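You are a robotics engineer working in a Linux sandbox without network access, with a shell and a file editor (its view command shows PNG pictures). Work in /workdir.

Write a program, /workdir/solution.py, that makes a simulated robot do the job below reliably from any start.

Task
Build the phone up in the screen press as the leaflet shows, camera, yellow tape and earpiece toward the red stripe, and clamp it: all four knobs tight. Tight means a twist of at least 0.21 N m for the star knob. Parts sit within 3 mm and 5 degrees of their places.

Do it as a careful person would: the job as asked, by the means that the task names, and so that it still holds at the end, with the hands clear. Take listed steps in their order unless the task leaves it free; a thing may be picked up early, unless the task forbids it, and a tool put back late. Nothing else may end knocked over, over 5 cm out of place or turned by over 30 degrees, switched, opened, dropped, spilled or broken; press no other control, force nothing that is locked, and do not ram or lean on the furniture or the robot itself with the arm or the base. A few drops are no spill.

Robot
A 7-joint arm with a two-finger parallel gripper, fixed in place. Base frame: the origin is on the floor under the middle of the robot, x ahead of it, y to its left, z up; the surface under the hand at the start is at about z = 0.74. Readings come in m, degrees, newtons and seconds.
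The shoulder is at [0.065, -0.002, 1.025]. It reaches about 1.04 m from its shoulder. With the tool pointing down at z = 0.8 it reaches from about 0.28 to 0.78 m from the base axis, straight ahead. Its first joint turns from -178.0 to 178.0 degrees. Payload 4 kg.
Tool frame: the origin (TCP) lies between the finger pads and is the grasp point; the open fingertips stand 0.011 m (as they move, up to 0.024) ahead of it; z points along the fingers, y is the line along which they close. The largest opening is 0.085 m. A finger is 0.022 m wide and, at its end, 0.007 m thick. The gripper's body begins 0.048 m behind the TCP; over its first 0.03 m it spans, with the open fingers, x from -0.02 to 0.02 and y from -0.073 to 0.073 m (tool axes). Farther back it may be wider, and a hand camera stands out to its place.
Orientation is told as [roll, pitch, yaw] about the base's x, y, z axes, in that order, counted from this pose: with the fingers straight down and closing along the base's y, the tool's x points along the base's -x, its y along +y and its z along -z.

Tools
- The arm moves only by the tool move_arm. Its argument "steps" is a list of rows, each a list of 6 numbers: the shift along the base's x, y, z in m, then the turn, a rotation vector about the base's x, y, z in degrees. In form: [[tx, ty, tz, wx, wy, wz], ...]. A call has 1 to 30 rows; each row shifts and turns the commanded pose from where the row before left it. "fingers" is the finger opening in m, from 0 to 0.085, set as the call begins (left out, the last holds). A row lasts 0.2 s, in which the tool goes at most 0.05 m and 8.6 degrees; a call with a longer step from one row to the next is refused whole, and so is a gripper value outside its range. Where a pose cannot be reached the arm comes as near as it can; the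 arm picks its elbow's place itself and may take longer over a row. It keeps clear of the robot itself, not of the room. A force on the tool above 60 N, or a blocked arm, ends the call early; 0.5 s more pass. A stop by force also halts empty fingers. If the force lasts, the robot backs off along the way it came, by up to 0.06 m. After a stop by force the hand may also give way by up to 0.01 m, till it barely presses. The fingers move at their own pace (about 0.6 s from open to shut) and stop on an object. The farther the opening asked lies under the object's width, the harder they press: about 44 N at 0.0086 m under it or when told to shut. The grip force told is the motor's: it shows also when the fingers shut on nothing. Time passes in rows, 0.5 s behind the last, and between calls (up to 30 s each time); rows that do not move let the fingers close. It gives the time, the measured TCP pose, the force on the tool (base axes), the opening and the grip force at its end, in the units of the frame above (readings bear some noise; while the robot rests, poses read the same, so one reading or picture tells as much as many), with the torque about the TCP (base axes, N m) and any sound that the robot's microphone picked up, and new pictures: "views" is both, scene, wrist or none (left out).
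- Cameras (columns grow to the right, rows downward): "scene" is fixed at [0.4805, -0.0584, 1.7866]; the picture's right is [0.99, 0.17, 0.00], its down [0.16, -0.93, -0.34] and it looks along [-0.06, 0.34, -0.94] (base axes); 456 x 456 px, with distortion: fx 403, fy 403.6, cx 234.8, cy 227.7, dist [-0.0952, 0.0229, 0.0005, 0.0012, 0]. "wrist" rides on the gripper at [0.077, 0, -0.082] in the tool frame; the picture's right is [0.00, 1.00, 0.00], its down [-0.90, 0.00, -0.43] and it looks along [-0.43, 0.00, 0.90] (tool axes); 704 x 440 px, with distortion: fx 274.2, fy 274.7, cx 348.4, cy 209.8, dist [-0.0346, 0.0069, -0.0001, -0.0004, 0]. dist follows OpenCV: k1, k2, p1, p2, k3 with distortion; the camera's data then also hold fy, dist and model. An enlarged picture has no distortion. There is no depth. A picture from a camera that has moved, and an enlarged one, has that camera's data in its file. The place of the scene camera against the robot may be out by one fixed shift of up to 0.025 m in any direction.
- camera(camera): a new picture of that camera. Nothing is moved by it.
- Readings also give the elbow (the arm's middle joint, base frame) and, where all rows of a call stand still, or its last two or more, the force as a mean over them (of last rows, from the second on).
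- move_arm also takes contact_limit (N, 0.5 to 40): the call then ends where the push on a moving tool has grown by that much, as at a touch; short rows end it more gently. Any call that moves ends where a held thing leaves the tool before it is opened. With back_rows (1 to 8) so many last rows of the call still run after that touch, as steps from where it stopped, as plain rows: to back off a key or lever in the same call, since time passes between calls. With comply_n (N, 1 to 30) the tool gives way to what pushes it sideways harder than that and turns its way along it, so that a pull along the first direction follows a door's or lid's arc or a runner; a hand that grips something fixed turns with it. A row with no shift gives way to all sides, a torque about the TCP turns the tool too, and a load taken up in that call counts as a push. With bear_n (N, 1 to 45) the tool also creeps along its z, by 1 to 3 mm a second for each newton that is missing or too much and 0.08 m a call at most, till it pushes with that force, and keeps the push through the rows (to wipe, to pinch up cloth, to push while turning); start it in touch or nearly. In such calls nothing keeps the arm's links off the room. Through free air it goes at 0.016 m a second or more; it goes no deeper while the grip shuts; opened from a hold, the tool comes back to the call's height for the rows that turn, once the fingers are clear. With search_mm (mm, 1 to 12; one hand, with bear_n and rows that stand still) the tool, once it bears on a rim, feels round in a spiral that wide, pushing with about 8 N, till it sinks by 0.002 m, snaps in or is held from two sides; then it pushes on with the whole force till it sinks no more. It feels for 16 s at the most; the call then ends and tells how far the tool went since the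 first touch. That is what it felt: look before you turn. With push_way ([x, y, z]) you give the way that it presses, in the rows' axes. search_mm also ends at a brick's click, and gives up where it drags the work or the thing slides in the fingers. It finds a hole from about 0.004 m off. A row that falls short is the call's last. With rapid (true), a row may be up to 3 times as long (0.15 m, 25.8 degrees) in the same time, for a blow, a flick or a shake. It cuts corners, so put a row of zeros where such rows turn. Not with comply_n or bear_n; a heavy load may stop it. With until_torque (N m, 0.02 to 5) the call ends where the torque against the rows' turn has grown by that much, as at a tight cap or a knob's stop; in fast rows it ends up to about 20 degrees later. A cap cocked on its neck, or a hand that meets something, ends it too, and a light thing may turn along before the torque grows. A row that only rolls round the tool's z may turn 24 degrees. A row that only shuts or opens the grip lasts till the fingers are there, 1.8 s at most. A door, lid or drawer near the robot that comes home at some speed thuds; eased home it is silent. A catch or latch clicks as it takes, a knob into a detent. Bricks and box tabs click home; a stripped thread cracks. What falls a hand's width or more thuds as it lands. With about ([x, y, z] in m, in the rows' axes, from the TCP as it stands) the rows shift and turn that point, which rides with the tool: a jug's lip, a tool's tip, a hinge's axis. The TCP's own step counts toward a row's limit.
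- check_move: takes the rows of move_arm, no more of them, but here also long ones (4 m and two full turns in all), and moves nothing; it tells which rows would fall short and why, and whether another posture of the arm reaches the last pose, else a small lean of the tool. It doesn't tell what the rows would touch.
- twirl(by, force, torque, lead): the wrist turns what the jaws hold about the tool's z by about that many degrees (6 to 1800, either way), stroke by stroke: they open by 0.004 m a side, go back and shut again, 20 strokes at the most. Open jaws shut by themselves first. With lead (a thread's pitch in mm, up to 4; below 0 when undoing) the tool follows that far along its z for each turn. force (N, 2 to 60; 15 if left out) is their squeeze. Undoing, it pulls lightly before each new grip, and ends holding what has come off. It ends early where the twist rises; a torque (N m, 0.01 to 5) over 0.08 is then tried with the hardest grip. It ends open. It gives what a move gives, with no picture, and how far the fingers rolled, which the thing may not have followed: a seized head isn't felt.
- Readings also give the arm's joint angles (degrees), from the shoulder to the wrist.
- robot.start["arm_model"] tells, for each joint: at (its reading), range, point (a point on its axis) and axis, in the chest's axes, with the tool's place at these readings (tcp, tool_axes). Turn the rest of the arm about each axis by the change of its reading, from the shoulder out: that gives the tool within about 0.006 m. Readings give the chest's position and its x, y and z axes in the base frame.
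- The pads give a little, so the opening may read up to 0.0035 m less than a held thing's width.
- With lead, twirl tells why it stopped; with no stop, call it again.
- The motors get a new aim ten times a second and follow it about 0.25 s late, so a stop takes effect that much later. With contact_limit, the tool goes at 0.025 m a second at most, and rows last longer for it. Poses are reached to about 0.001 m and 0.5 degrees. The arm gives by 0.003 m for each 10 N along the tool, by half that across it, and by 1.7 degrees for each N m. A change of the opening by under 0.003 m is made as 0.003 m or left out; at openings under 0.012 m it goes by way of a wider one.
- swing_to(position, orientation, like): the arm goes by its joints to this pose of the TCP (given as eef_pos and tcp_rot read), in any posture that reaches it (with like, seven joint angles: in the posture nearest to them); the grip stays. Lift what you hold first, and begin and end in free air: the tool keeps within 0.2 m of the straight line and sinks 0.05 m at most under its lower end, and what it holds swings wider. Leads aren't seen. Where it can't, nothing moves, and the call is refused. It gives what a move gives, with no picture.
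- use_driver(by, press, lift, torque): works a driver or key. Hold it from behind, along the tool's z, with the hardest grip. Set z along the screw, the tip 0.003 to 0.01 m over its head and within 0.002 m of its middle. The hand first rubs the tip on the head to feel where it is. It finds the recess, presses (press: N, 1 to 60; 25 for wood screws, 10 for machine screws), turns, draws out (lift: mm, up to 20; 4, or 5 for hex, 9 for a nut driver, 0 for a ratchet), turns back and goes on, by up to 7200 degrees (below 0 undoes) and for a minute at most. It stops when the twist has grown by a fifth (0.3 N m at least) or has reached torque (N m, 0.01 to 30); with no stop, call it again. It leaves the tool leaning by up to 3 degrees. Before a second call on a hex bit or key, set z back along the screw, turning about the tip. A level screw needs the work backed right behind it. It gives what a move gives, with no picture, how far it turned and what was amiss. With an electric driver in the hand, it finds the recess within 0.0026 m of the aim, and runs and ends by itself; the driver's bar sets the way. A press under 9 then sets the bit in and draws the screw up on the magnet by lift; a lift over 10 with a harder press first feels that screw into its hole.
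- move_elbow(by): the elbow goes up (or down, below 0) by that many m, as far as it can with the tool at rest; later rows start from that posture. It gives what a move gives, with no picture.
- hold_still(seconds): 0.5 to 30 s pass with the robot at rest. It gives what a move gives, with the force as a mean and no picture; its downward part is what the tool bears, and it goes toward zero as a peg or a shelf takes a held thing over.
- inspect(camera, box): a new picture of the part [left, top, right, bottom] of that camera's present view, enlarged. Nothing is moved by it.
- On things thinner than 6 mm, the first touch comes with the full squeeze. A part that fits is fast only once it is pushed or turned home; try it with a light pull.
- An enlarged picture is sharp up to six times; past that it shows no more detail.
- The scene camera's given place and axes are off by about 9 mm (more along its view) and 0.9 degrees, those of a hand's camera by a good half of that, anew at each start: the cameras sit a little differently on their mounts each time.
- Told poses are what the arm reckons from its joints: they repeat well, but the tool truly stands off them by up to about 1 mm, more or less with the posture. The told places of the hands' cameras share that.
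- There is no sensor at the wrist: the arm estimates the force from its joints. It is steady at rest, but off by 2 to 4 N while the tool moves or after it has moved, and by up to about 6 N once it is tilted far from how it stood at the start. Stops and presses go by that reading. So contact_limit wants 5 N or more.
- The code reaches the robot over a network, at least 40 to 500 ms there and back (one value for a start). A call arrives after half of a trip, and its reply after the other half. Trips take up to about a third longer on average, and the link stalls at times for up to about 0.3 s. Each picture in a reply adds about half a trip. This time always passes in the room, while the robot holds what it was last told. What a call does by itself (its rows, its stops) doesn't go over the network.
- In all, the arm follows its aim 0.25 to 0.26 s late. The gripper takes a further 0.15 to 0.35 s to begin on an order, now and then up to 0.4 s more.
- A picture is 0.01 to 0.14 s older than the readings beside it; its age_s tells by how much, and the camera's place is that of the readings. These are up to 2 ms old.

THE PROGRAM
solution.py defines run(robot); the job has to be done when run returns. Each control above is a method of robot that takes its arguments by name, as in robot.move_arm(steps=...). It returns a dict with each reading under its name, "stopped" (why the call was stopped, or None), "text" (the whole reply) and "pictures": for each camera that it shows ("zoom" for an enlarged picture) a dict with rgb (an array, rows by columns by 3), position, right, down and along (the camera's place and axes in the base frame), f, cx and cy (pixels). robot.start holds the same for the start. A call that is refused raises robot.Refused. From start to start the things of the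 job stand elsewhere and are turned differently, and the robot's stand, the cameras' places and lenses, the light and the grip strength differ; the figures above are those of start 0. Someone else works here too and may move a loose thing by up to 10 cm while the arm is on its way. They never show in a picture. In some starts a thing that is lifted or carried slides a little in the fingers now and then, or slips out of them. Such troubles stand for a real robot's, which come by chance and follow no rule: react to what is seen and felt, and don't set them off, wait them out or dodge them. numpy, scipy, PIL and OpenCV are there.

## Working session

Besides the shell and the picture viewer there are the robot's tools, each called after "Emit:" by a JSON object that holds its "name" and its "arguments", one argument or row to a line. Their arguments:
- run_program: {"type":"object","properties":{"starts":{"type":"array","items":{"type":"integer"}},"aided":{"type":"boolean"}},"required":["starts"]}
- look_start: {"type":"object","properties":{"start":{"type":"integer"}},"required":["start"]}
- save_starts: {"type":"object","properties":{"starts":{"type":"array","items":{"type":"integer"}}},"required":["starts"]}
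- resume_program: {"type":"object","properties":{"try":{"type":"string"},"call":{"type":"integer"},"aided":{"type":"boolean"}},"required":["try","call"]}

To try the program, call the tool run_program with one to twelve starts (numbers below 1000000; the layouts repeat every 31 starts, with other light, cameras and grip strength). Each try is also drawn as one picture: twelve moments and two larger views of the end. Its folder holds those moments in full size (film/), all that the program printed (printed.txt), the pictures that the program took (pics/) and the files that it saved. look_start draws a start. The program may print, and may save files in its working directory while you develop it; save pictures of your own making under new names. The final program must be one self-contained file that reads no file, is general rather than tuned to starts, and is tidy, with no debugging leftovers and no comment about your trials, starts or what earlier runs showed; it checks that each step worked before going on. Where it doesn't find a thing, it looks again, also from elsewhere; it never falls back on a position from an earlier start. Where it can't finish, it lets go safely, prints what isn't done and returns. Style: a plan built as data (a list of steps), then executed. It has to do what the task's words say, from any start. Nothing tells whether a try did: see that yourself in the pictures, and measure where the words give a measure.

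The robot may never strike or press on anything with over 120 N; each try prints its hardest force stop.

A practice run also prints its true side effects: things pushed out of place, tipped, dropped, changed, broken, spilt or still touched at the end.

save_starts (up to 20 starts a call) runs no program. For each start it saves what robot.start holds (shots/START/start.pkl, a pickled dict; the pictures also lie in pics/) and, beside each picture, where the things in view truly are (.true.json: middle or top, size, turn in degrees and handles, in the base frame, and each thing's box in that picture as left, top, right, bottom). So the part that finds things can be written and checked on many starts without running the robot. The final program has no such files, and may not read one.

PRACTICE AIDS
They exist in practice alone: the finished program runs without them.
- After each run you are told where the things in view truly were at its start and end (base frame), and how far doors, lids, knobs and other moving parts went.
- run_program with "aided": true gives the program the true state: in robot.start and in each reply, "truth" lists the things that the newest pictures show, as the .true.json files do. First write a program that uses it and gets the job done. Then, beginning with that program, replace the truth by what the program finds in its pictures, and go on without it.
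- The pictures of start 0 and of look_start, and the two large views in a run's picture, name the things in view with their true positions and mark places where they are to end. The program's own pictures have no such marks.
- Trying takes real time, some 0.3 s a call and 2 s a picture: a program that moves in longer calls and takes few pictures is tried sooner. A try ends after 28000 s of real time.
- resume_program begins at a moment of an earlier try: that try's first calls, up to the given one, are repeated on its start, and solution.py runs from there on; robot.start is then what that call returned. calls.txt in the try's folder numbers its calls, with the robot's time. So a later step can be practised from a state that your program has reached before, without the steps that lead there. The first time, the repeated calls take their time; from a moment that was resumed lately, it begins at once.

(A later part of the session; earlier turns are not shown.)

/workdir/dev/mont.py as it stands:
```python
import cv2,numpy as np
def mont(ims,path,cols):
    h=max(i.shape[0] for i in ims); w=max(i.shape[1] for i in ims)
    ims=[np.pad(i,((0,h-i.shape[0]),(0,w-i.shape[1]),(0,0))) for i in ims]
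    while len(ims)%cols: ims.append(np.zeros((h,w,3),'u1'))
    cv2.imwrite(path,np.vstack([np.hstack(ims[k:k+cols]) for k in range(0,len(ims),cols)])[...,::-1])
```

View /workdir/dev/m.png

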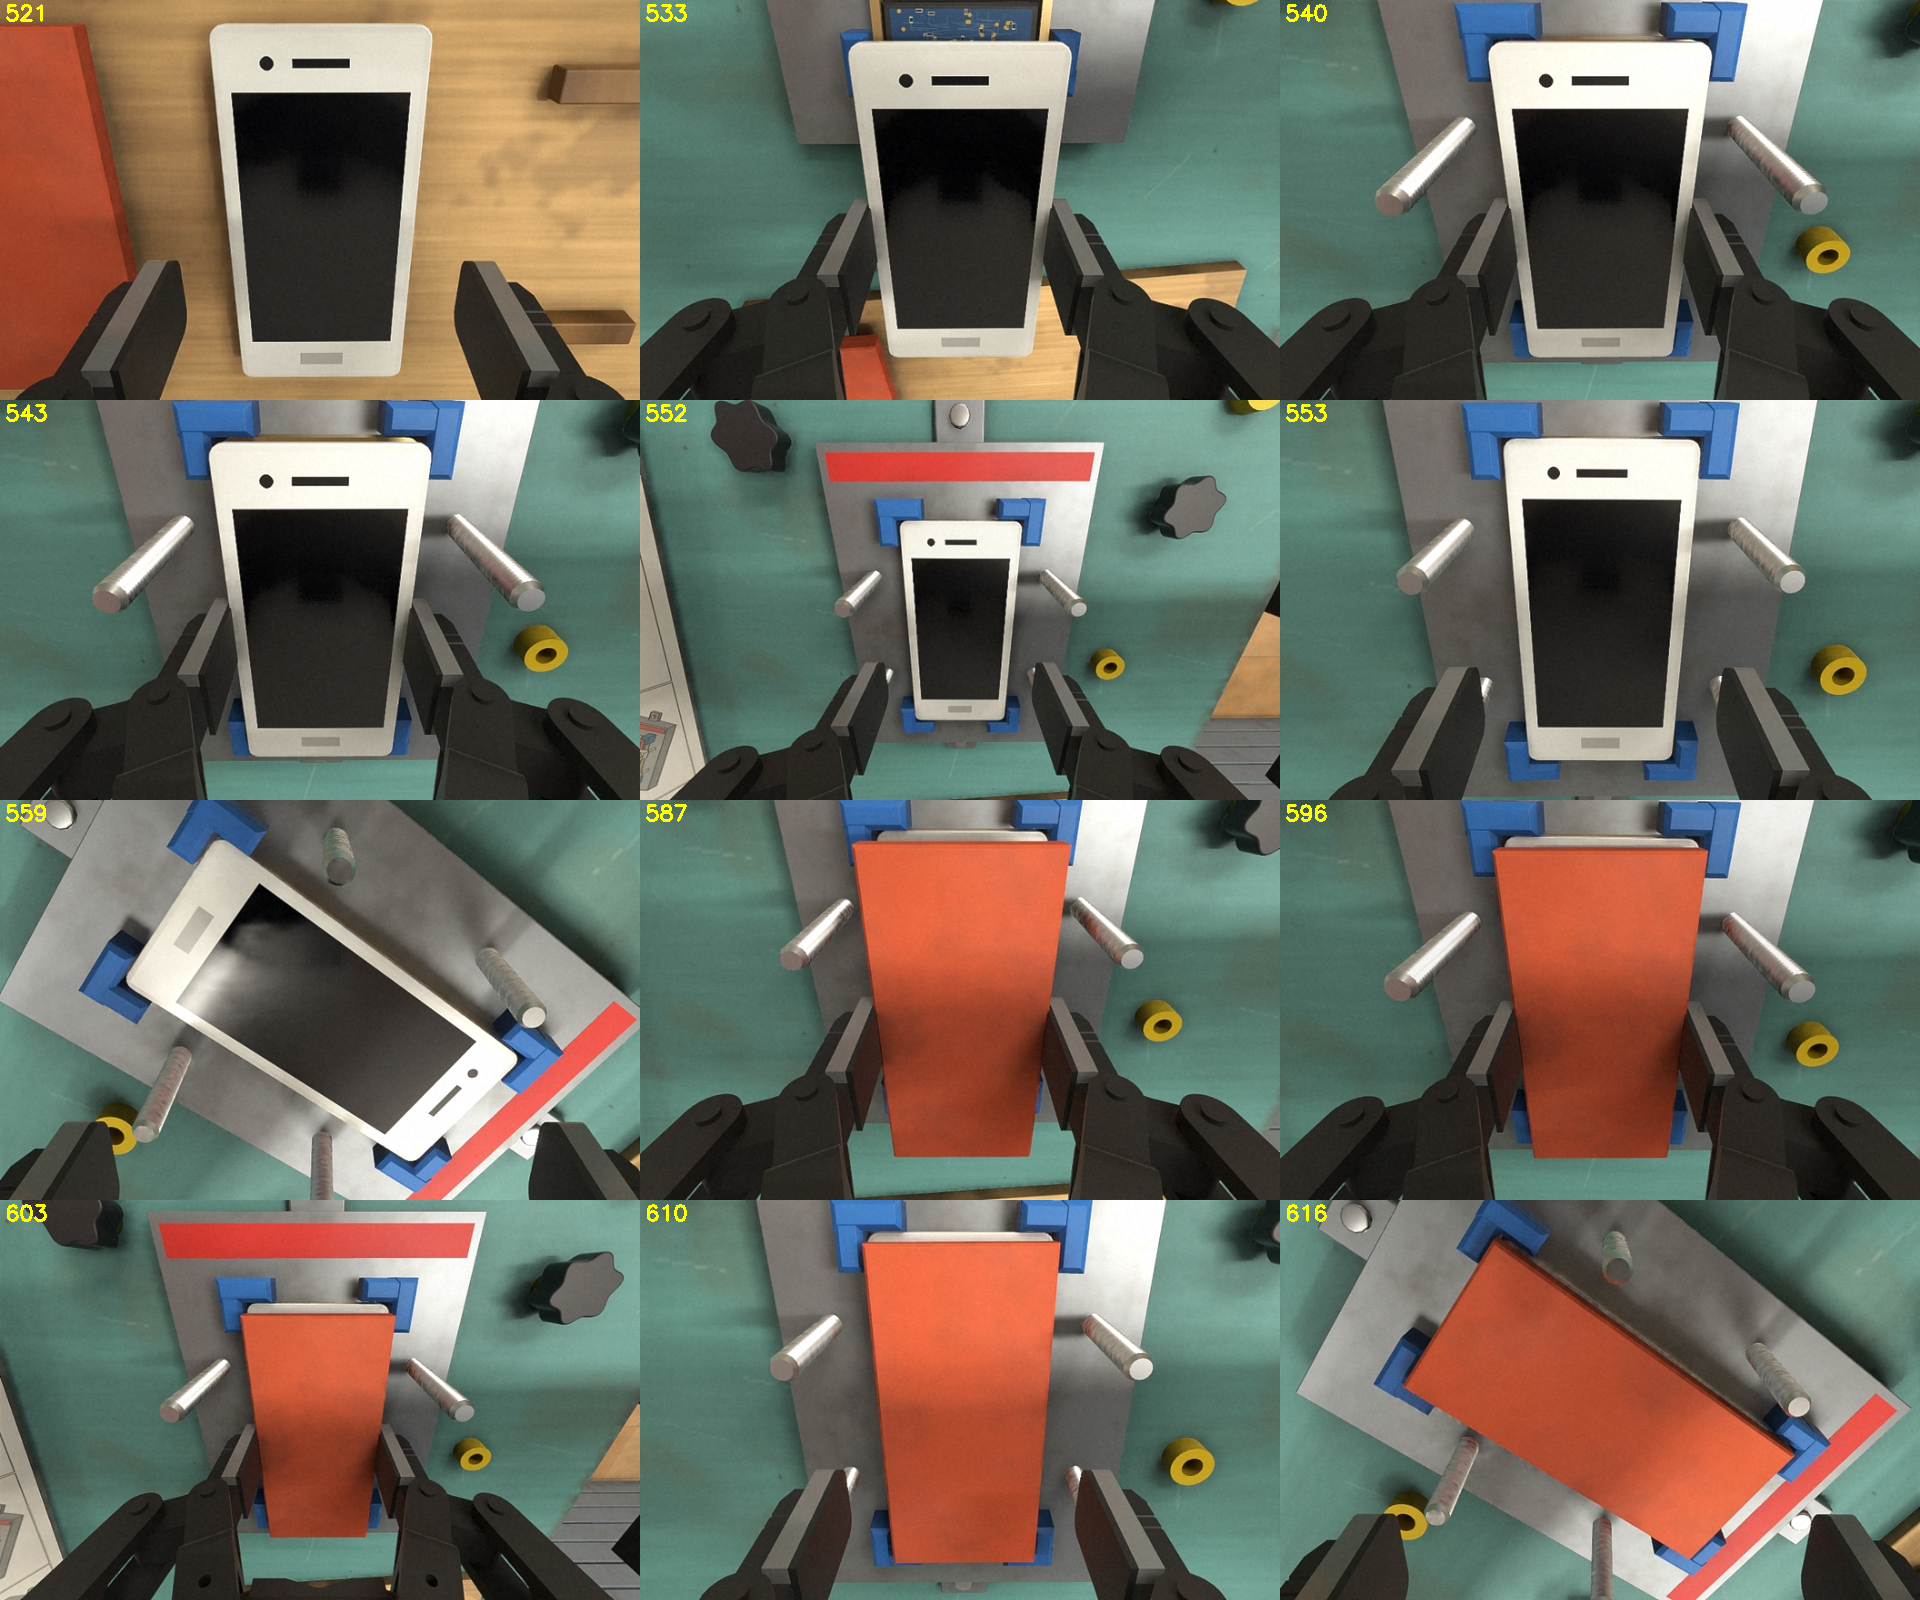

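Emit:
{"name": "run_program", "arguments": {
  "starts": [1118,1119,1120,1121,1122,1123,1125]
}}

```text
start 1118: the program ran to its end; ended at 2872 s after 1219 calls; force stops 0; side effects: none; picture: runs/079_start1118/film.png
truly, at the start (base frame, m): gold phone housing middle [0.126, 0.516, 0.76], turned -41.0 degrees; blue logic board middle [0.035, 0.635, 0.758], turned -41.0 degrees; flat phone battery middle [0.107, 0.718, 0.758], turned -41.0 degrees; new phone screen middle [0.185, 0.584, 0.758], turned -41.0 degrees; orange pressure pad middle [0.244, 0.652, 0.76], turned -41.0 degrees; blue corner stop middle [0.511, 0.185, 0.759], turned -137.0 degrees; blue corner stop middle [0.554, 0.268, 0.759], turned 165.0 degrees; blue corner stop middle [0.61, 0.015, 0.751], turned 121.0 degrees; blue corner stop middle [0.497, 0.018, 0.751], turned 120.0 degrees; clamp bar middle [0.482, 0.331, 0.761], turned -45.0 degrees; clamp bar middle [0.522, 0.291, 0.761], turned -45.0 degrees; yellow spacer middle [0.333, 0.282, 0.745], turned -69.0 degrees; yellow spacer middle [0.71, 0.291, 0.745], turned -123.0 degrees; yellow spacer middle [0.734, 0.101, 0.745], turned 125.0 degrees; yellow spacer middle [0.603, 0.215, 0.753], turned -135.0 degrees; star knob middle [0.192, 0.357, 0.75], turned -93.0 degrees
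truly, at the end (base frame, m): gold phone housing middle [0.332, 0.431, 0.762], turned -45.0 degrees; new phone screen middle [0.332, 0.432, 0.767], turned -45.0 degrees; orange pressure pad middle [0.332, 0.43, 0.774], turned 135.0 degrees; blue corner stop middle [0.395, 0.408, 0.76], turned -45.0 degrees; blue corner stop middle [0.309, 0.495, 0.76], turned 45.0 degrees; blue corner stop middle [0.269, 0.454, 0.76], turned 134.0 degrees; blue corner stop middle [0.356, 0.368, 0.761], turned -135.0 degrees; clamp bar middle [0.31, 0.454, 0.783], turned -45.0 degrees; clamp bar middle [0.355, 0.409, 0.783], turned 135.0 degrees; yellow spacer middle [0.388, 0.442, 0.793], turned 56.0 degrees; yellow spacer middle [0.322, 0.376, 0.793], turned 151.0 degrees; yellow spacer middle [0.343, 0.488, 0.793], turned -43.0 degrees; star knob middle [0.277, 0.421, 0.808], turned 140.0 degrees; star knob middle [0.343, 0.487, 0.808], turned 109.0 degrees; star knob middle [0.388, 0.442, 0.808], turned -130.0 degrees; star knob middle [0.322, 0.375, 0.808], turned -164.0 degrees
done: survey
corner stops: the part does not sit in the fingers as it should; trying again
done: corner stops
done: housing
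done: logic board
done: battery
done: screen
done: pressure pad
done: clamp bars
done: spacers
done: star knobs
done: clamp

start 1119: the program ran to its end; ended at 2387 s after 1188 calls; force stops 0; side effects: none; picture: runs/079_start1119/film.png
truly, at the start (base frame, m): gold phone housing middle [0.209, 0.379, 0.76], turned -46.0 degrees; blue logic board middle [0.128, 0.505, 0.758], turned -46.0 degrees; flat phone battery middle [0.207, 0.582, 0.758], turned -46.0 degrees; new phone screen middle [0.274, 0.442, 0.758], turned -46.0 degrees; orange pressure pad middle [0.338, 0.505, 0.76], turned -46.0 degrees; blue corner stop middle [0.715, 0.24, 0.751], turned 62.0 degrees; blue corner stop middle [0.593, -0.049, 0.759], turned -21.0 degrees; blue corner stop middle [0.435, 0.149, 0.751], turned 91.0 degrees; blue corner stop middle [0.511, -0.015, 0.746], turned -14.0 degrees; clamp bar middle [0.624, 0.19, 0.761], turned -45.0 degrees; clamp bar middle [0.663, 0.15, 0.761], turned -45.0 degrees; yellow spacer middle [0.75, -0.118, 0.745], turned -87.0 degrees; yellow spacer middle [0.483, 0.137, 0.745], turned -112.0 degrees; yellow spacer middle [0.873, -0.051, 0.745], turned 27.0 degrees; yellow spacer middle [0.754, -0.047, 0.75], turned 14.0 degrees; star knob middle [0.346, 0.202, 0.75], turned -97.0 degrees
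truly, at the end (base frame, m): gold phone housing middle [0.474, 0.29, 0.762], turned -45.0 degrees; new phone screen middle [0.474, 0.29, 0.767], turned -45.0 degrees; orange pressure pad middle [0.473, 0.29, 0.774], turned 135.0 degrees; blue corner stop middle [0.497, 0.227, 0.76], turned -134.0 degrees; blue corner stop middle [0.537, 0.267, 0.76], turned -45.0 degrees; blue corner stop middle [0.45, 0.353, 0.76], turned 45.0 degrees; blue corner stop middle [0.41, 0.313, 0.76], turned 135.0 degrees; clamp bar middle [0.451, 0.313, 0.783], turned -45.0 degrees; clamp bar middle [0.497, 0.268, 0.783], turned -45.0 degrees; yellow spacer middle [0.484, 0.346, 0.793], turned 38.0 degrees; yellow spacer middle [0.53, 0.3, 0.793], turned 98.0 degrees; yellow spacer middle [0.464, 0.234, 0.793], turned -167.0 degrees; star knob middle [0.418, 0.279, 0.808], turned -64.0 degrees; star knob middle [0.484, 0.346, 0.808], turned -122.0 degrees; star knob middle [0.463, 0.234, 0.808], turned 86.0 degrees; star knob middle [0.53, 0.301, 0.808], turned -34.0 degrees
done: survey
done: corner stops
done: housing
done: logic board
done: battery
done: screen
done: pressure pad
done: clamp bars
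done: spacers
done: star knobs
done: clamp

start 1120: the program ran to its end; ended at 3139 s after 1521 calls; force stops 0; side effects: none; picture: runs/079_start1120/film.png
truly, at the start (base frame, m): gold phone housing middle [0.196, 0.417, 0.76], turned -54.0 degrees; blue logic board middle [0.133, 0.553, 0.758], turned -54.0 degrees; flat phone battery middle [0.221, 0.619, 0.758], turned -54.0 degrees; new phone screen middle [0.268, 0.471, 0.758], turned -54.0 degrees; orange pressure pad middle [0.341, 0.524, 0.76], turned -54.0 degrees; blue corner stop middle [0.353, 0.267, 0.75], turned 173.0 degrees; blue corner stop middle [0.587, 0.325, 0.751], turned -176.0 degrees; blue corner stop middle [0.394, 0.101, 0.746], turned -19.0 degrees; blue corner stop middle [0.762, -0.041, 0.746], turned 114.0 degrees; clamp bar middle [0.601, 0.234, 0.761], turned -47.0 degrees; clamp bar middle [0.639, 0.193, 0.761], turned -47.0 degrees; yellow spacer middle [0.848, 0.211, 0.745], turned 152.0 degrees; yellow spacer middle [0.5, 0.009, 0.745], turned -166.0 degrees; yellow spacer middle [0.716, -0.133, 0.745], turned -108.0 degrees; yellow spacer middle [0.704, 0.273, 0.749], turned -42.0 degrees; star knob middle [0.354, 0.219, 0.75], turned -50.0 degrees
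truly, at the end (base frame, m): gold phone housing middle [0.438, 0.325, 0.762], turned -44.0 degrees; new phone screen middle [0.439, 0.325, 0.767], turned -45.0 degrees; orange pressure pad middle [0.439, 0.326, 0.774], turned -45.0 degrees; blue corner stop middle [0.502, 0.302, 0.76], turned -45.0 degrees; blue corner stop middle [0.375, 0.349, 0.76], turned 135.0 degrees; blue corner stop middle [0.462, 0.262, 0.76], turned -135.0 degrees; blue corner stop middle [0.415, 0.389, 0.76], turned 46.0 degrees; clamp bar middle [0.416, 0.348, 0.783], turned 135.0 degrees; clamp bar middle [0.461, 0.302, 0.783], turned 135.0 degrees; yellow spacer middle [0.494, 0.336, 0.793], turned 141.0 degrees; yellow spacer middle [0.429, 0.27, 0.793], turned -119.0 degrees; yellow spacer middle [0.45, 0.381, 0.793], turned 10.0 degrees; star knob middle [0.428, 0.269, 0.808], turned -134.0 degrees; star knob middle [0.494, 0.336, 0.808], turned -140.0 degrees; star knob middle [0.449, 0.381, 0.808], turned 54.0 degrees; star knob middle [0.383, 0.315, 0.808], turned -80.0 degrees
done: survey
corner stops: the part does not sit in the fingers as it should; trying again
done: corner stops
done: housing
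done: logic board
done: battery
done: screen
done: pressure pad
done: clamp bars
done: spacers
done: star knobs
done: clamp

start 1121: the program ran to its end; ended at 2894 s after 1346 calls; force stops 0; side effects: none; picture: runs/079_start1121/film.png
truly, at the start (base frame, m): gold phone housing middle [0.19, 0.412, 0.76], turned -40.0 degrees; blue logic board middle [0.097, 0.529, 0.758], turned -40.0 degrees; flat phone battery middle [0.167, 0.613, 0.758], turned -40.0 degrees; new phone screen middle [0.248, 0.481, 0.758], turned -40.0 degrees; orange pressure pad middle [0.306, 0.55, 0.76], turned -40.0 degrees; blue corner stop middle [0.649, 0.001, 0.759], turned 133.0 degrees; blue corner stop middle [0.299, 0.267, 0.751], turned 19.0 degrees; blue corner stop middle [0.427, 0.098, 0.751], turned -120.0 degrees; blue corner stop middle [0.539, 0.337, 0.746], turned -143.0 degrees; clamp bar middle [0.553, 0.26, 0.761], turned -45.0 degrees; clamp bar middle [0.593, 0.22, 0.761], turned -45.0 degrees; yellow spacer middle [0.772, 0.16, 0.753], turned -142.0 degrees; yellow spacer middle [0.651, 0.139, 0.753], turned 4.0 degrees; yellow spacer middle [0.724, 0.017, 0.745], turned -17.0 degrees; yellow spacer middle [0.739, 0.32, 0.745], turned -4.0 degrees; star knob middle [0.677, 0.3, 0.754], turned 138.0 degrees
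truly, at the end (base frame, m): gold phone housing middle [0.403, 0.36, 0.762], turned -45.0 degrees; new phone screen middle [0.404, 0.361, 0.767], turned -45.0 degrees; orange pressure pad middle [0.403, 0.36, 0.774], turned 135.0 degrees; blue corner stop middle [0.34, 0.384, 0.76], turned 135.0 degrees; blue corner stop middle [0.426, 0.297, 0.76], turned -135.0 degrees; blue corner stop middle [0.466, 0.337, 0.76], turned -45.0 degrees; blue corner stop middle [0.38, 0.424, 0.76], turned 45.0 degrees; clamp bar middle [0.381, 0.383, 0.783], turned -45.0 degrees; clamp bar middle [0.426, 0.338, 0.783], turned 135.0 degrees; yellow spacer middle [0.393, 0.305, 0.793], turned 131.0 degrees; yellow spacer middle [0.46, 0.372, 0.793], turned -171.0 degrees; yellow spacer middle [0.414, 0.416, 0.793], turned -116.0 degrees; star knob middle [0.459, 0.371, 0.808], turned 114.0 degrees; star knob middle [0.393, 0.305, 0.808], turned -95.0 degrees; star knob middle [0.347, 0.35, 0.808], turned -62.0 degrees; star knob middle [0.414, 0.416, 0.808], turned 58.0 degrees
done: survey
done: corner stops
done: housing
done: logic board
done: battery
done: screen
done: pressure pad
done: clamp bars
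spacers: the part is not where it was; trying again
done: spacers
done: star knobs
done: clamp

start 1122: the program ran to its end; ended at 2514 s after 1118 calls; force stops 0; side effects: none; picture: runs/079_start1122/film.png
truly, at the start (base frame, m): gold phone housing middle [0.179, 0.429, 0.76], turned -45.0 degrees; blue logic board middle [0.096, 0.553, 0.758], turned -45.0 degrees; flat phone battery middle [0.174, 0.631, 0.758], turned -45.0 degrees; new phone screen middle [0.243, 0.492, 0.758], turned -45.0 degrees; orange pressure pad middle [0.306, 0.556, 0.76], turned -45.0 degrees; blue corner stop middle [0.76, 0.176, 0.759], turned 96.0 degrees; blue corner stop middle [0.631, -0.1, 0.751], turned 56.0 degrees; blue corner stop middle [0.613, 0.145, 0.759], turned -138.0 degrees; blue corner stop middle [0.713, 0.008, 0.751], turned 30.0 degrees; clamp bar middle [0.553, 0.26, 0.761], turned -45.0 degrees; clamp bar middle [0.593, 0.22, 0.761], turned -45.0 degrees; yellow spacer middle [0.443, 0.478, 0.745], turned 149.0 degrees; yellow spacer middle [0.656, 0.159, 0.753], turned -16.0 degrees; yellow spacer middle [0.292, 0.334, 0.745], turned -175.0 degrees; yellow spacer middle [0.486, 0.414, 0.745], turned 34.0 degrees; star knob middle [0.536, 0.372, 0.75], turned 11.0 degrees
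truly, at the end (base frame, m): gold phone housing middle [0.403, 0.36, 0.762], turned -45.0 degrees; new phone screen middle [0.403, 0.36, 0.767], turned -45.0 degrees; orange pressure pad middle [0.403, 0.36, 0.774], turned 135.0 degrees; blue corner stop middle [0.467, 0.337, 0.76], turned -44.0 degrees; blue corner stop middle [0.34, 0.384, 0.76], turned 135.0 degrees; blue corner stop middle [0.427, 0.297, 0.76], turned -135.0 degrees; blue corner stop middle [0.38, 0.424, 0.76], turned 46.0 degrees; clamp bar middle [0.381, 0.383, 0.783], turned -45.0 degrees; clamp bar middle [0.426, 0.338, 0.783], turned -45.0 degrees; yellow spacer middle [0.459, 0.371, 0.793], turned -146.0 degrees; yellow spacer middle [0.393, 0.305, 0.793], turned 93.0 degrees; yellow spacer middle [0.414, 0.417, 0.793], turned 33.0 degrees; star knob middle [0.459, 0.371, 0.808], turned 81.0 degrees; star knob middle [0.414, 0.416, 0.808], turned -157.0 degrees; star knob middle [0.347, 0.35, 0.808], turned 174.0 degrees; star knob middle [0.393, 0.305, 0.808], turned -159.0 degrees
done: survey
done: corner stops
done: housing
done: logic board
done: battery
done: screen
done: pressure pad
done: clamp bars
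done: spacers
done: star knobs
done: clamp

start 1123: the program ran to its end; ended at 2574 s after 1277 calls; force stops 0; side effects: none; picture: runs/079_start1123/film.png
truly, at the start (base frame, m): gold phone housing middle [0.254, 0.357, 0.76], turned -46.0 degrees; blue logic board middle [0.173, 0.483, 0.758], turned -46.0 degrees; flat phone battery middle [0.252, 0.56, 0.758], turned -46.0 degrees; new phone screen middle [0.319, 0.419, 0.758], turned -46.0 degrees; orange pressure pad middle [0.383, 0.482, 0.76], turned -46.0 degrees; blue corner stop middle [0.515, -0.011, 0.751], turned -27.0 degrees; blue corner stop middle [0.405, 0.176, 0.751], turned 58.0 degrees; blue corner stop middle [0.843, 0.049, 0.759], turned 104.0 degrees; blue corner stop middle [0.489, 0.162, 0.746], turned 155.0 degrees; clamp bar middle [0.624, 0.189, 0.761], turned -45.0 degrees; clamp bar middle [0.663, 0.15, 0.761], turned -45.0 degrees; yellow spacer middle [0.467, 0.07, 0.75], turned 53.0 degrees; yellow spacer middle [0.755, 0.103, 0.753], turned -35.0 degrees; yellow spacer middle [0.753, -0.164, 0.745], turned -167.0 degrees; yellow spacer middle [0.769, -0.042, 0.749], turned -134.0 degrees; star knob middle [0.796, -0.106, 0.75], turned 129.0 degrees
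truly, at the end (base frame, m): gold phone housing middle [0.474, 0.29, 0.762], turned -45.0 degrees; new phone screen middle [0.474, 0.29, 0.767], turned -45.0 degrees; orange pressure pad middle [0.474, 0.289, 0.774], turned 135.0 degrees; blue corner stop middle [0.41, 0.313, 0.76], turned 135.0 degrees; blue corner stop middle [0.537, 0.267, 0.76], turned -45.0 degrees; blue corner stop middle [0.497, 0.227, 0.76], turned -135.0 degrees; blue corner stop middle [0.451, 0.353, 0.76], turned 45.0 degrees; clamp bar middle [0.451, 0.312, 0.783], turned 135.0 degrees; clamp bar middle [0.496, 0.267, 0.783], turned 135.0 degrees; yellow spacer middle [0.529, 0.3, 0.793], turned 36.0 degrees; yellow spacer middle [0.484, 0.345, 0.793], turned -30.0 degrees; yellow spacer middle [0.464, 0.235, 0.793], turned -102.0 degrees; star knob middle [0.463, 0.234, 0.808], turned -96.0 degrees; star knob middle [0.53, 0.3, 0.808], turned 27.0 degrees; star knob middle [0.484, 0.346, 0.808], turned 53.0 degrees; star knob middle [0.418, 0.279, 0.808], turned -123.0 degrees
done: survey
done: corner stops
done: housing
done: logic board
done: battery
done: screen
done: pressure pad
done: clamp bars
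done: spacers
done: star knobs
done: clamp

start 1125: the program ran to its end; ended at 2862 s after 1270 calls; force stops 0; side effects: none; picture: runs/079_start1125/film.png
truly, at the start (base frame, m): gold phone housing middle [0.241, 0.506, 0.76], turned -48.0 degrees; blue logic board middle [0.166, 0.635, 0.758], turned -48.0 degrees; flat phone battery middle [0.248, 0.709, 0.758], turned -48.0 degrees; new phone screen middle [0.308, 0.566, 0.758], turned -48.0 degrees; orange pressure pad middle [0.375, 0.626, 0.76], turned -48.0 degrees; blue corner stop middle [0.594, 0.354, 0.751], turned 91.0 degrees; blue corner stop middle [0.661, 0.423, 0.751], turned -13.0 degrees; blue corner stop middle [0.871, 0.193, 0.746], turned -84.0 degrees; blue corner stop middle [0.658, 0.147, 0.759], turned 24.0 degrees; clamp bar middle [0.624, 0.331, 0.761], turned -45.0 degrees; clamp bar middle [0.663, 0.291, 0.761], turned -45.0 degrees; yellow spacer middle [0.776, 0.084, 0.745], turned -154.0 degrees; yellow spacer middle [0.356, 0.365, 0.745], turned -111.0 degrees; yellow spacer middle [0.732, 0.199, 0.753], turned 16.0 degrees; yellow spacer middle [0.56, 0.505, 0.745], turned -86.0 degrees; star knob middle [0.557, 0.257, 0.758], turned 127.0 degrees
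truly, at the end (base frame, m): gold phone housing middle [0.475, 0.431, 0.762], turned -45.0 degrees; new phone screen middle [0.474, 0.431, 0.767], turned -45.0 degrees; orange pressure pad middle [0.473, 0.431, 0.774], turned 135.0 degrees; blue corner stop middle [0.45, 0.495, 0.76], turned 45.0 degrees; blue corner stop middle [0.537, 0.408, 0.76], turned -46.0 degrees; blue corner stop middle [0.411, 0.455, 0.76], turned 135.0 degrees; blue corner stop middle [0.497, 0.368, 0.761], turned -135.0 degrees; clamp bar middle [0.451, 0.454, 0.783], turned -45.0 degrees; clamp bar middle [0.496, 0.409, 0.783], turned 135.0 degrees; yellow spacer middle [0.419, 0.421, 0.793], turned 25.0 degrees; yellow spacer middle [0.485, 0.488, 0.793], turned -32.0 degrees; yellow spacer middle [0.464, 0.376, 0.793], turned 138.0 degrees; yellow spacer middle [0.529, 0.442, 0.793], turned 60.0 degrees; star knob middle [0.53, 0.442, 0.808], turned 21.0 degrees; star knob middle [0.463, 0.375, 0.808], turned -9.0 degrees; star knob middle [0.418, 0.421, 0.808], turned -101.0 degrees
done: survey
done: corner stops
done: housing
done: logic board
done: battery
done: screen
done: pressure pad
done: clamp bars
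done: spacers
done: star knobs
done: clamp
```

```bash
cd /workdir; for r in runs/06[4-9]* runs/07*; do m=$(grep "trying again" $r/printed.txt | sed 's/; trying again//' | tr '\n' '|'); [ -n "$m" ] && echo "$(basename $r): $m"; done | cut -c1-230; echo; ls -d runs/06[4-9]* runs/07[0-7]* | wc -l; for r in 078_start1126 078_start1141 079_start1118 079_start1120; do echo $r; ls runs/$r/pics | grep png | cut -d_ -f1 | sort -n | awk '$1>50 && $1<420' | tr '\n' ' '; echo; done
```

```text
064_start1011: corner stops: the part is not where it was|
064_start17: corner stops: the part does not sit in the fingers as it should|
064_start993: corner stops: the part slipped out of the fingers|
064_start998: star knobs: the fingers met something on their way to the part|
065_start1057: spacers: the part is not where it was|
065_start1060: star knobs: the part is not where it was|
066_start1061: corner stops: the part does not sit in the fingers as it should|
066_start1066: star knobs: the part is not where it was|
067_start1070: corner stops: the part slipped out of the fingers|spacers: the part is not where it was|
067_start1073: corner stops: the part slipped out of the fingers|
067_start1089: corner stops: the part slipped out of the fingers|corner stops: the fingers met something on their way to the part|corner stops: the fingers met something on their way to the part|corner stops: the fingers met somet
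068_start20: corner stops: the part is not where it was|
068_start21: spacers: the fingers met something on their way to the part|
068_start22: corner stops: the part is not where it was|
068_start24: corner stops: the part is not where it was|spacers: the fingers met something on their way to the part|
068_start25: spacers: the part is not where it was|
072_start118: corner stops: the part slipped out of the fingers|corner stops: the part slipped out of the fingers|
072_start149: corner stops: the part slipped out of the fingers|housing: the part slipped out of the fingers|star knobs: the part is not where it was|
072_start166: corner stops: the part does not sit in its seat|
072_start173: clamp bars: the part slipped out of the fingers|clamp bars: the part slipped out of the fingers|spacers: the part is not where it was|spacers: the fingers met something on their way to the part|
073_start27: corner stops: the part does not sit in its seat|
073_start28: corner stops: the part does not sit in the fingers as it should|
074_start1106: corner stops: no clear way for the arm|corner stops: no clear way for the arm|corner stops: the part does not sit in the fingers as it should|
074_start57: corner stops: the part does not sit in its seat|
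074_start59: spacers: the part is not where it was|spacers: the part is not where it was|spacers: the part is not where it was|spacers: the part is not where it was|spacers: the part is not where it was|spacers: the part is not wh
074_start61: corner stops: the part does not sit in the fingers as it should|spacers: the part slipped out of the fingers|
075_start1107: corner stops: the part is not where it was|
075_start121: spacers: no clear way for the arm|
075_start59: corner stops: the part is not where it was|
075_start90: star knobs: the fingers met something on their way to the part|
077_start1115: corner stops: the part slipped out of the fingers|corner stops: the part does not sit in the fingers as it should|
077_start1117: spacers: the part slipped out of the fingers|
078_start1126: corner stops: the part slipped out of the fingers|
078_start1141: corner stops: the part does not sit in the fingers as it should|spacers: the part is not where it was|
078_start1143: spacers: the part is not where it was|
079_start1118: corner stops: the part does not sit in the fingers as it should|
079_start1120: corner stops: the part does not sit in the fingers as it should|
079_start1121: spacers: the part is not where it was|

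78
078_start1126
053 057 061 062 066 075 082 090 103 104 108 115 121 129 130 132 134 144 149 150 157 158 162 163 167 172 179 186 187 191 192 200 206 207 212 213 216 217 221 226 233 243 247 248 249 252 253 260 266 274 275 279 280 288 294 295 300 301 304 305 308 314 320 328 329 331 332 340 346 347 352 353 356 357 361 366 372 378 381 382 385 386 393 398 399 405 406 410 411 414 419 
078_start1141
053 057 061 065 066 070 077 084 100 101 105 112 119 127 139 140 144 149 156 164 175 176 179 186 193 200 201 204 205 213 219 220 225 226 230 231 234 239 246 253 254 256 258 267 272 273 280 281 284 285 288 294 300 308 309 311 312 320 326 327 333 334 337 338 342 347 353 361 362 364 365 374 379 380 386 387 390 391 394 399 406 412 415 416 418 419 
079_start1118
053 057 058 062 069 076 084 085 087 088 098 103 104 111 112 116 117 121 127 133 141 142 146 147 156 161 162 169 170 173 176 177 181 187 193 200 210 212 215 223 229 237 250 251 254 261 267 281 282 286 292 299 306 307 309 310 320 325 326 331 332 336 337 340 346 352 359 360 362 363 372 377 378 383 384 387 388 392 397 403 409 412 413 416 417 
079_start1120
053 057 058 062 069 076 084 085 087 088 098 104 105 112 113 116 117 118 123 124 132 139 147 160 161 165 170 177 190 191 195 200 207 215 216 218 219 227 233 234 240 241 244 245 249 254 261 268 280 283 284 288 294 300 308 318 319 323 329 335 342 352 353 356 362 368 376 377 380 381 383 384 392 397 398 404 405 408 409 412 418 
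```

```bash
cd /workdir; cat > dev/mz.py <<'E'
import sys; sys.path.insert(0,'dev')
import cv2,glob
from mont import mont
ims=[]
for a in sys.argv[2:]:
    r,ns=a.split(':')
    for n in ns.split(','):
        im=cv2.imread(sorted(glob.glob('runs/%s*/pics/%03d_*.png'%(r,int(n))))[-1])[:,:,::-1].copy(); im=cv2.resize(im,(352,220)); cv2.putText(im,r[9:]+' '+n,(5,16),0,.5,(255,255,0),2); ims.append(im)
mont(ims,'dev/m.png',int(sys.argv[1]))
E
python3 dev/mz.py 6 078_start1126:66,75,82,90,103,104,108,115,121,129,132,149 078_start1141:70,77,84,100,101,105,112,119,127,139,140,144,149,156,164,175,176,179
```

```text
(no output)
```

View /workdir/dev/m.png

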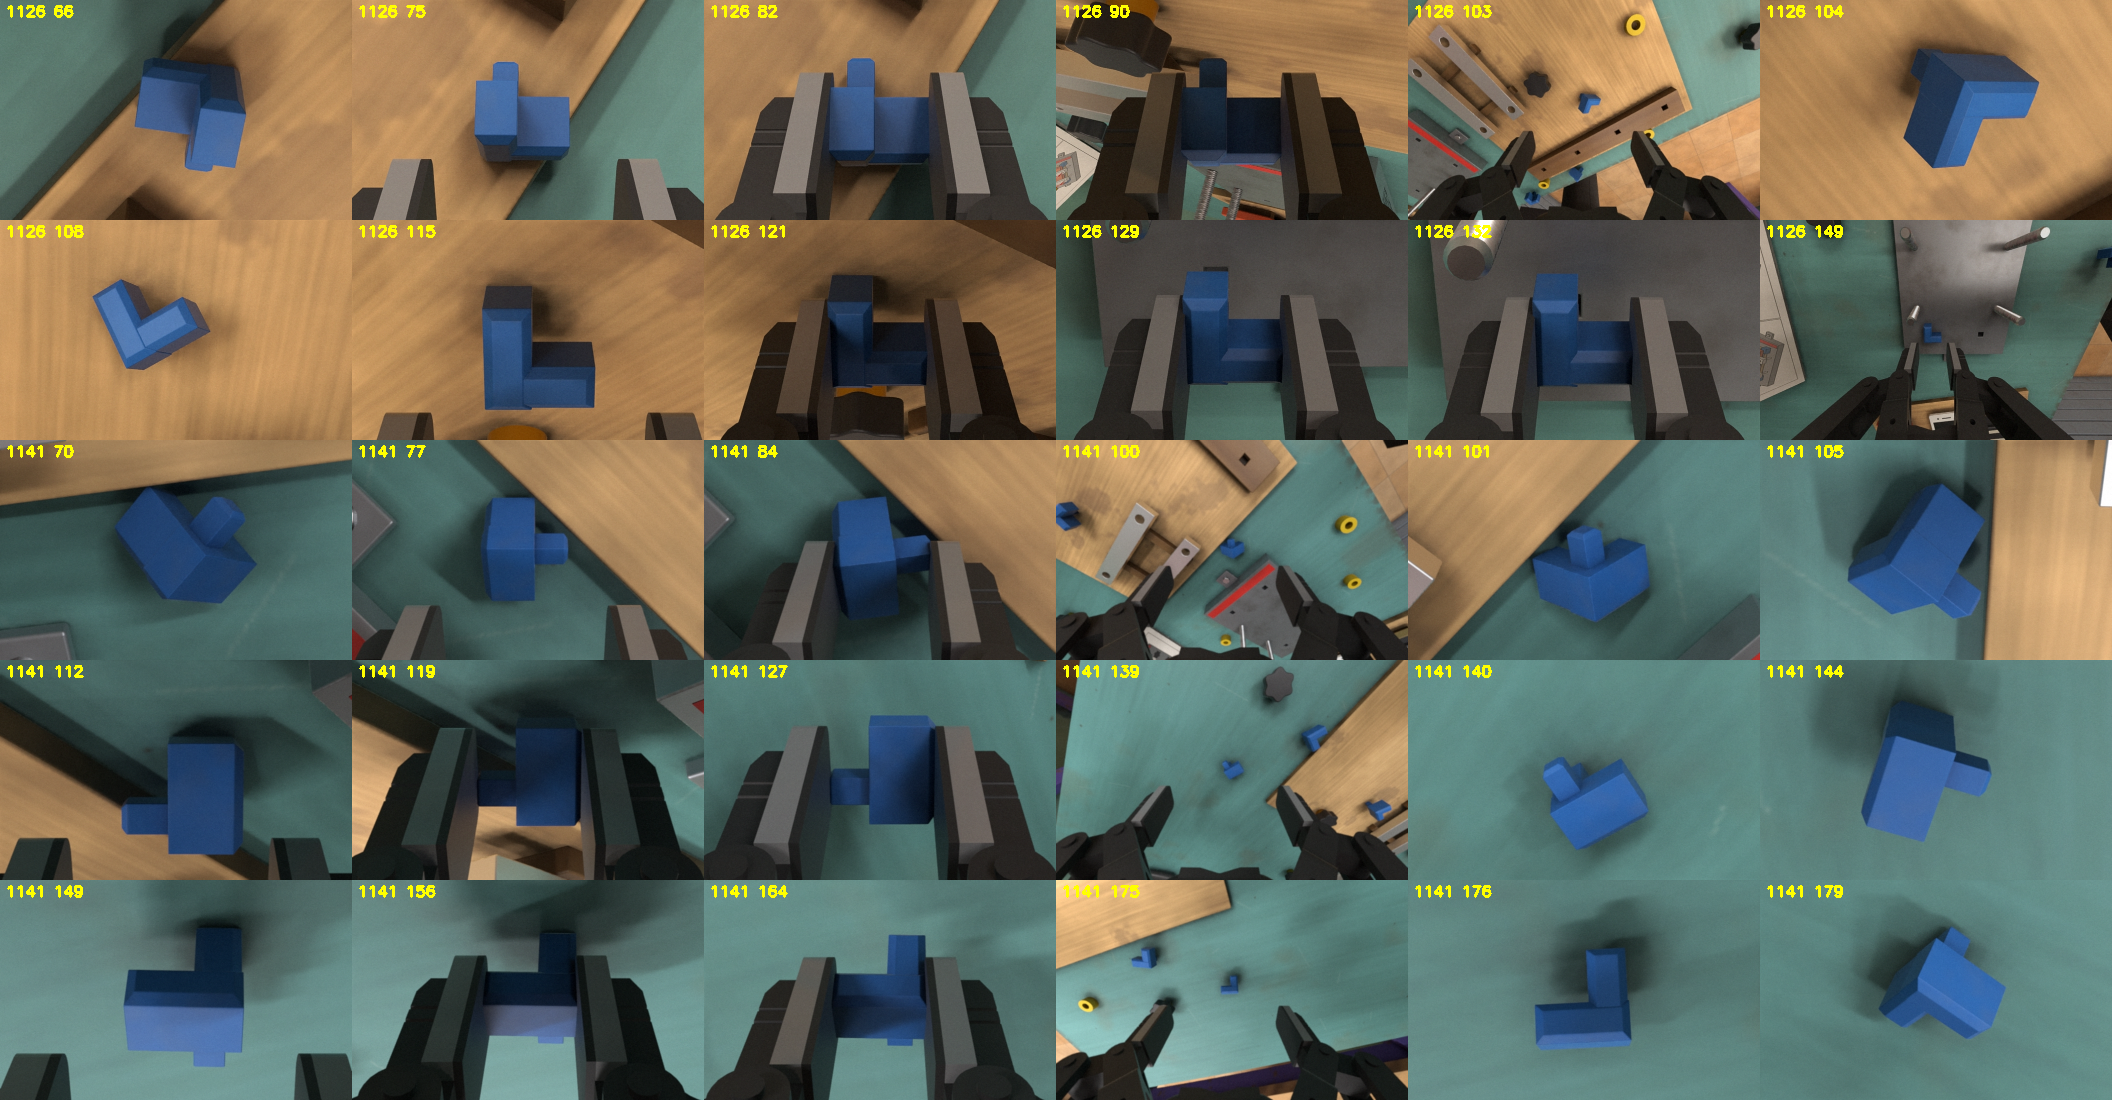

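```bash
cd /workdir; python3 dev/mz.py 6 078_start1126:172,179,186,191,221,226,233,243,247,248,253,260,266,274,279,314,320,328 079_start1118:69,76,84,200,210,212,215,223,229,237,250,251 079_start1120:69,76,84,104,116,117,118,123,132,139,147,160,170,177,190,191,200,207
```

```text
(no output)
```

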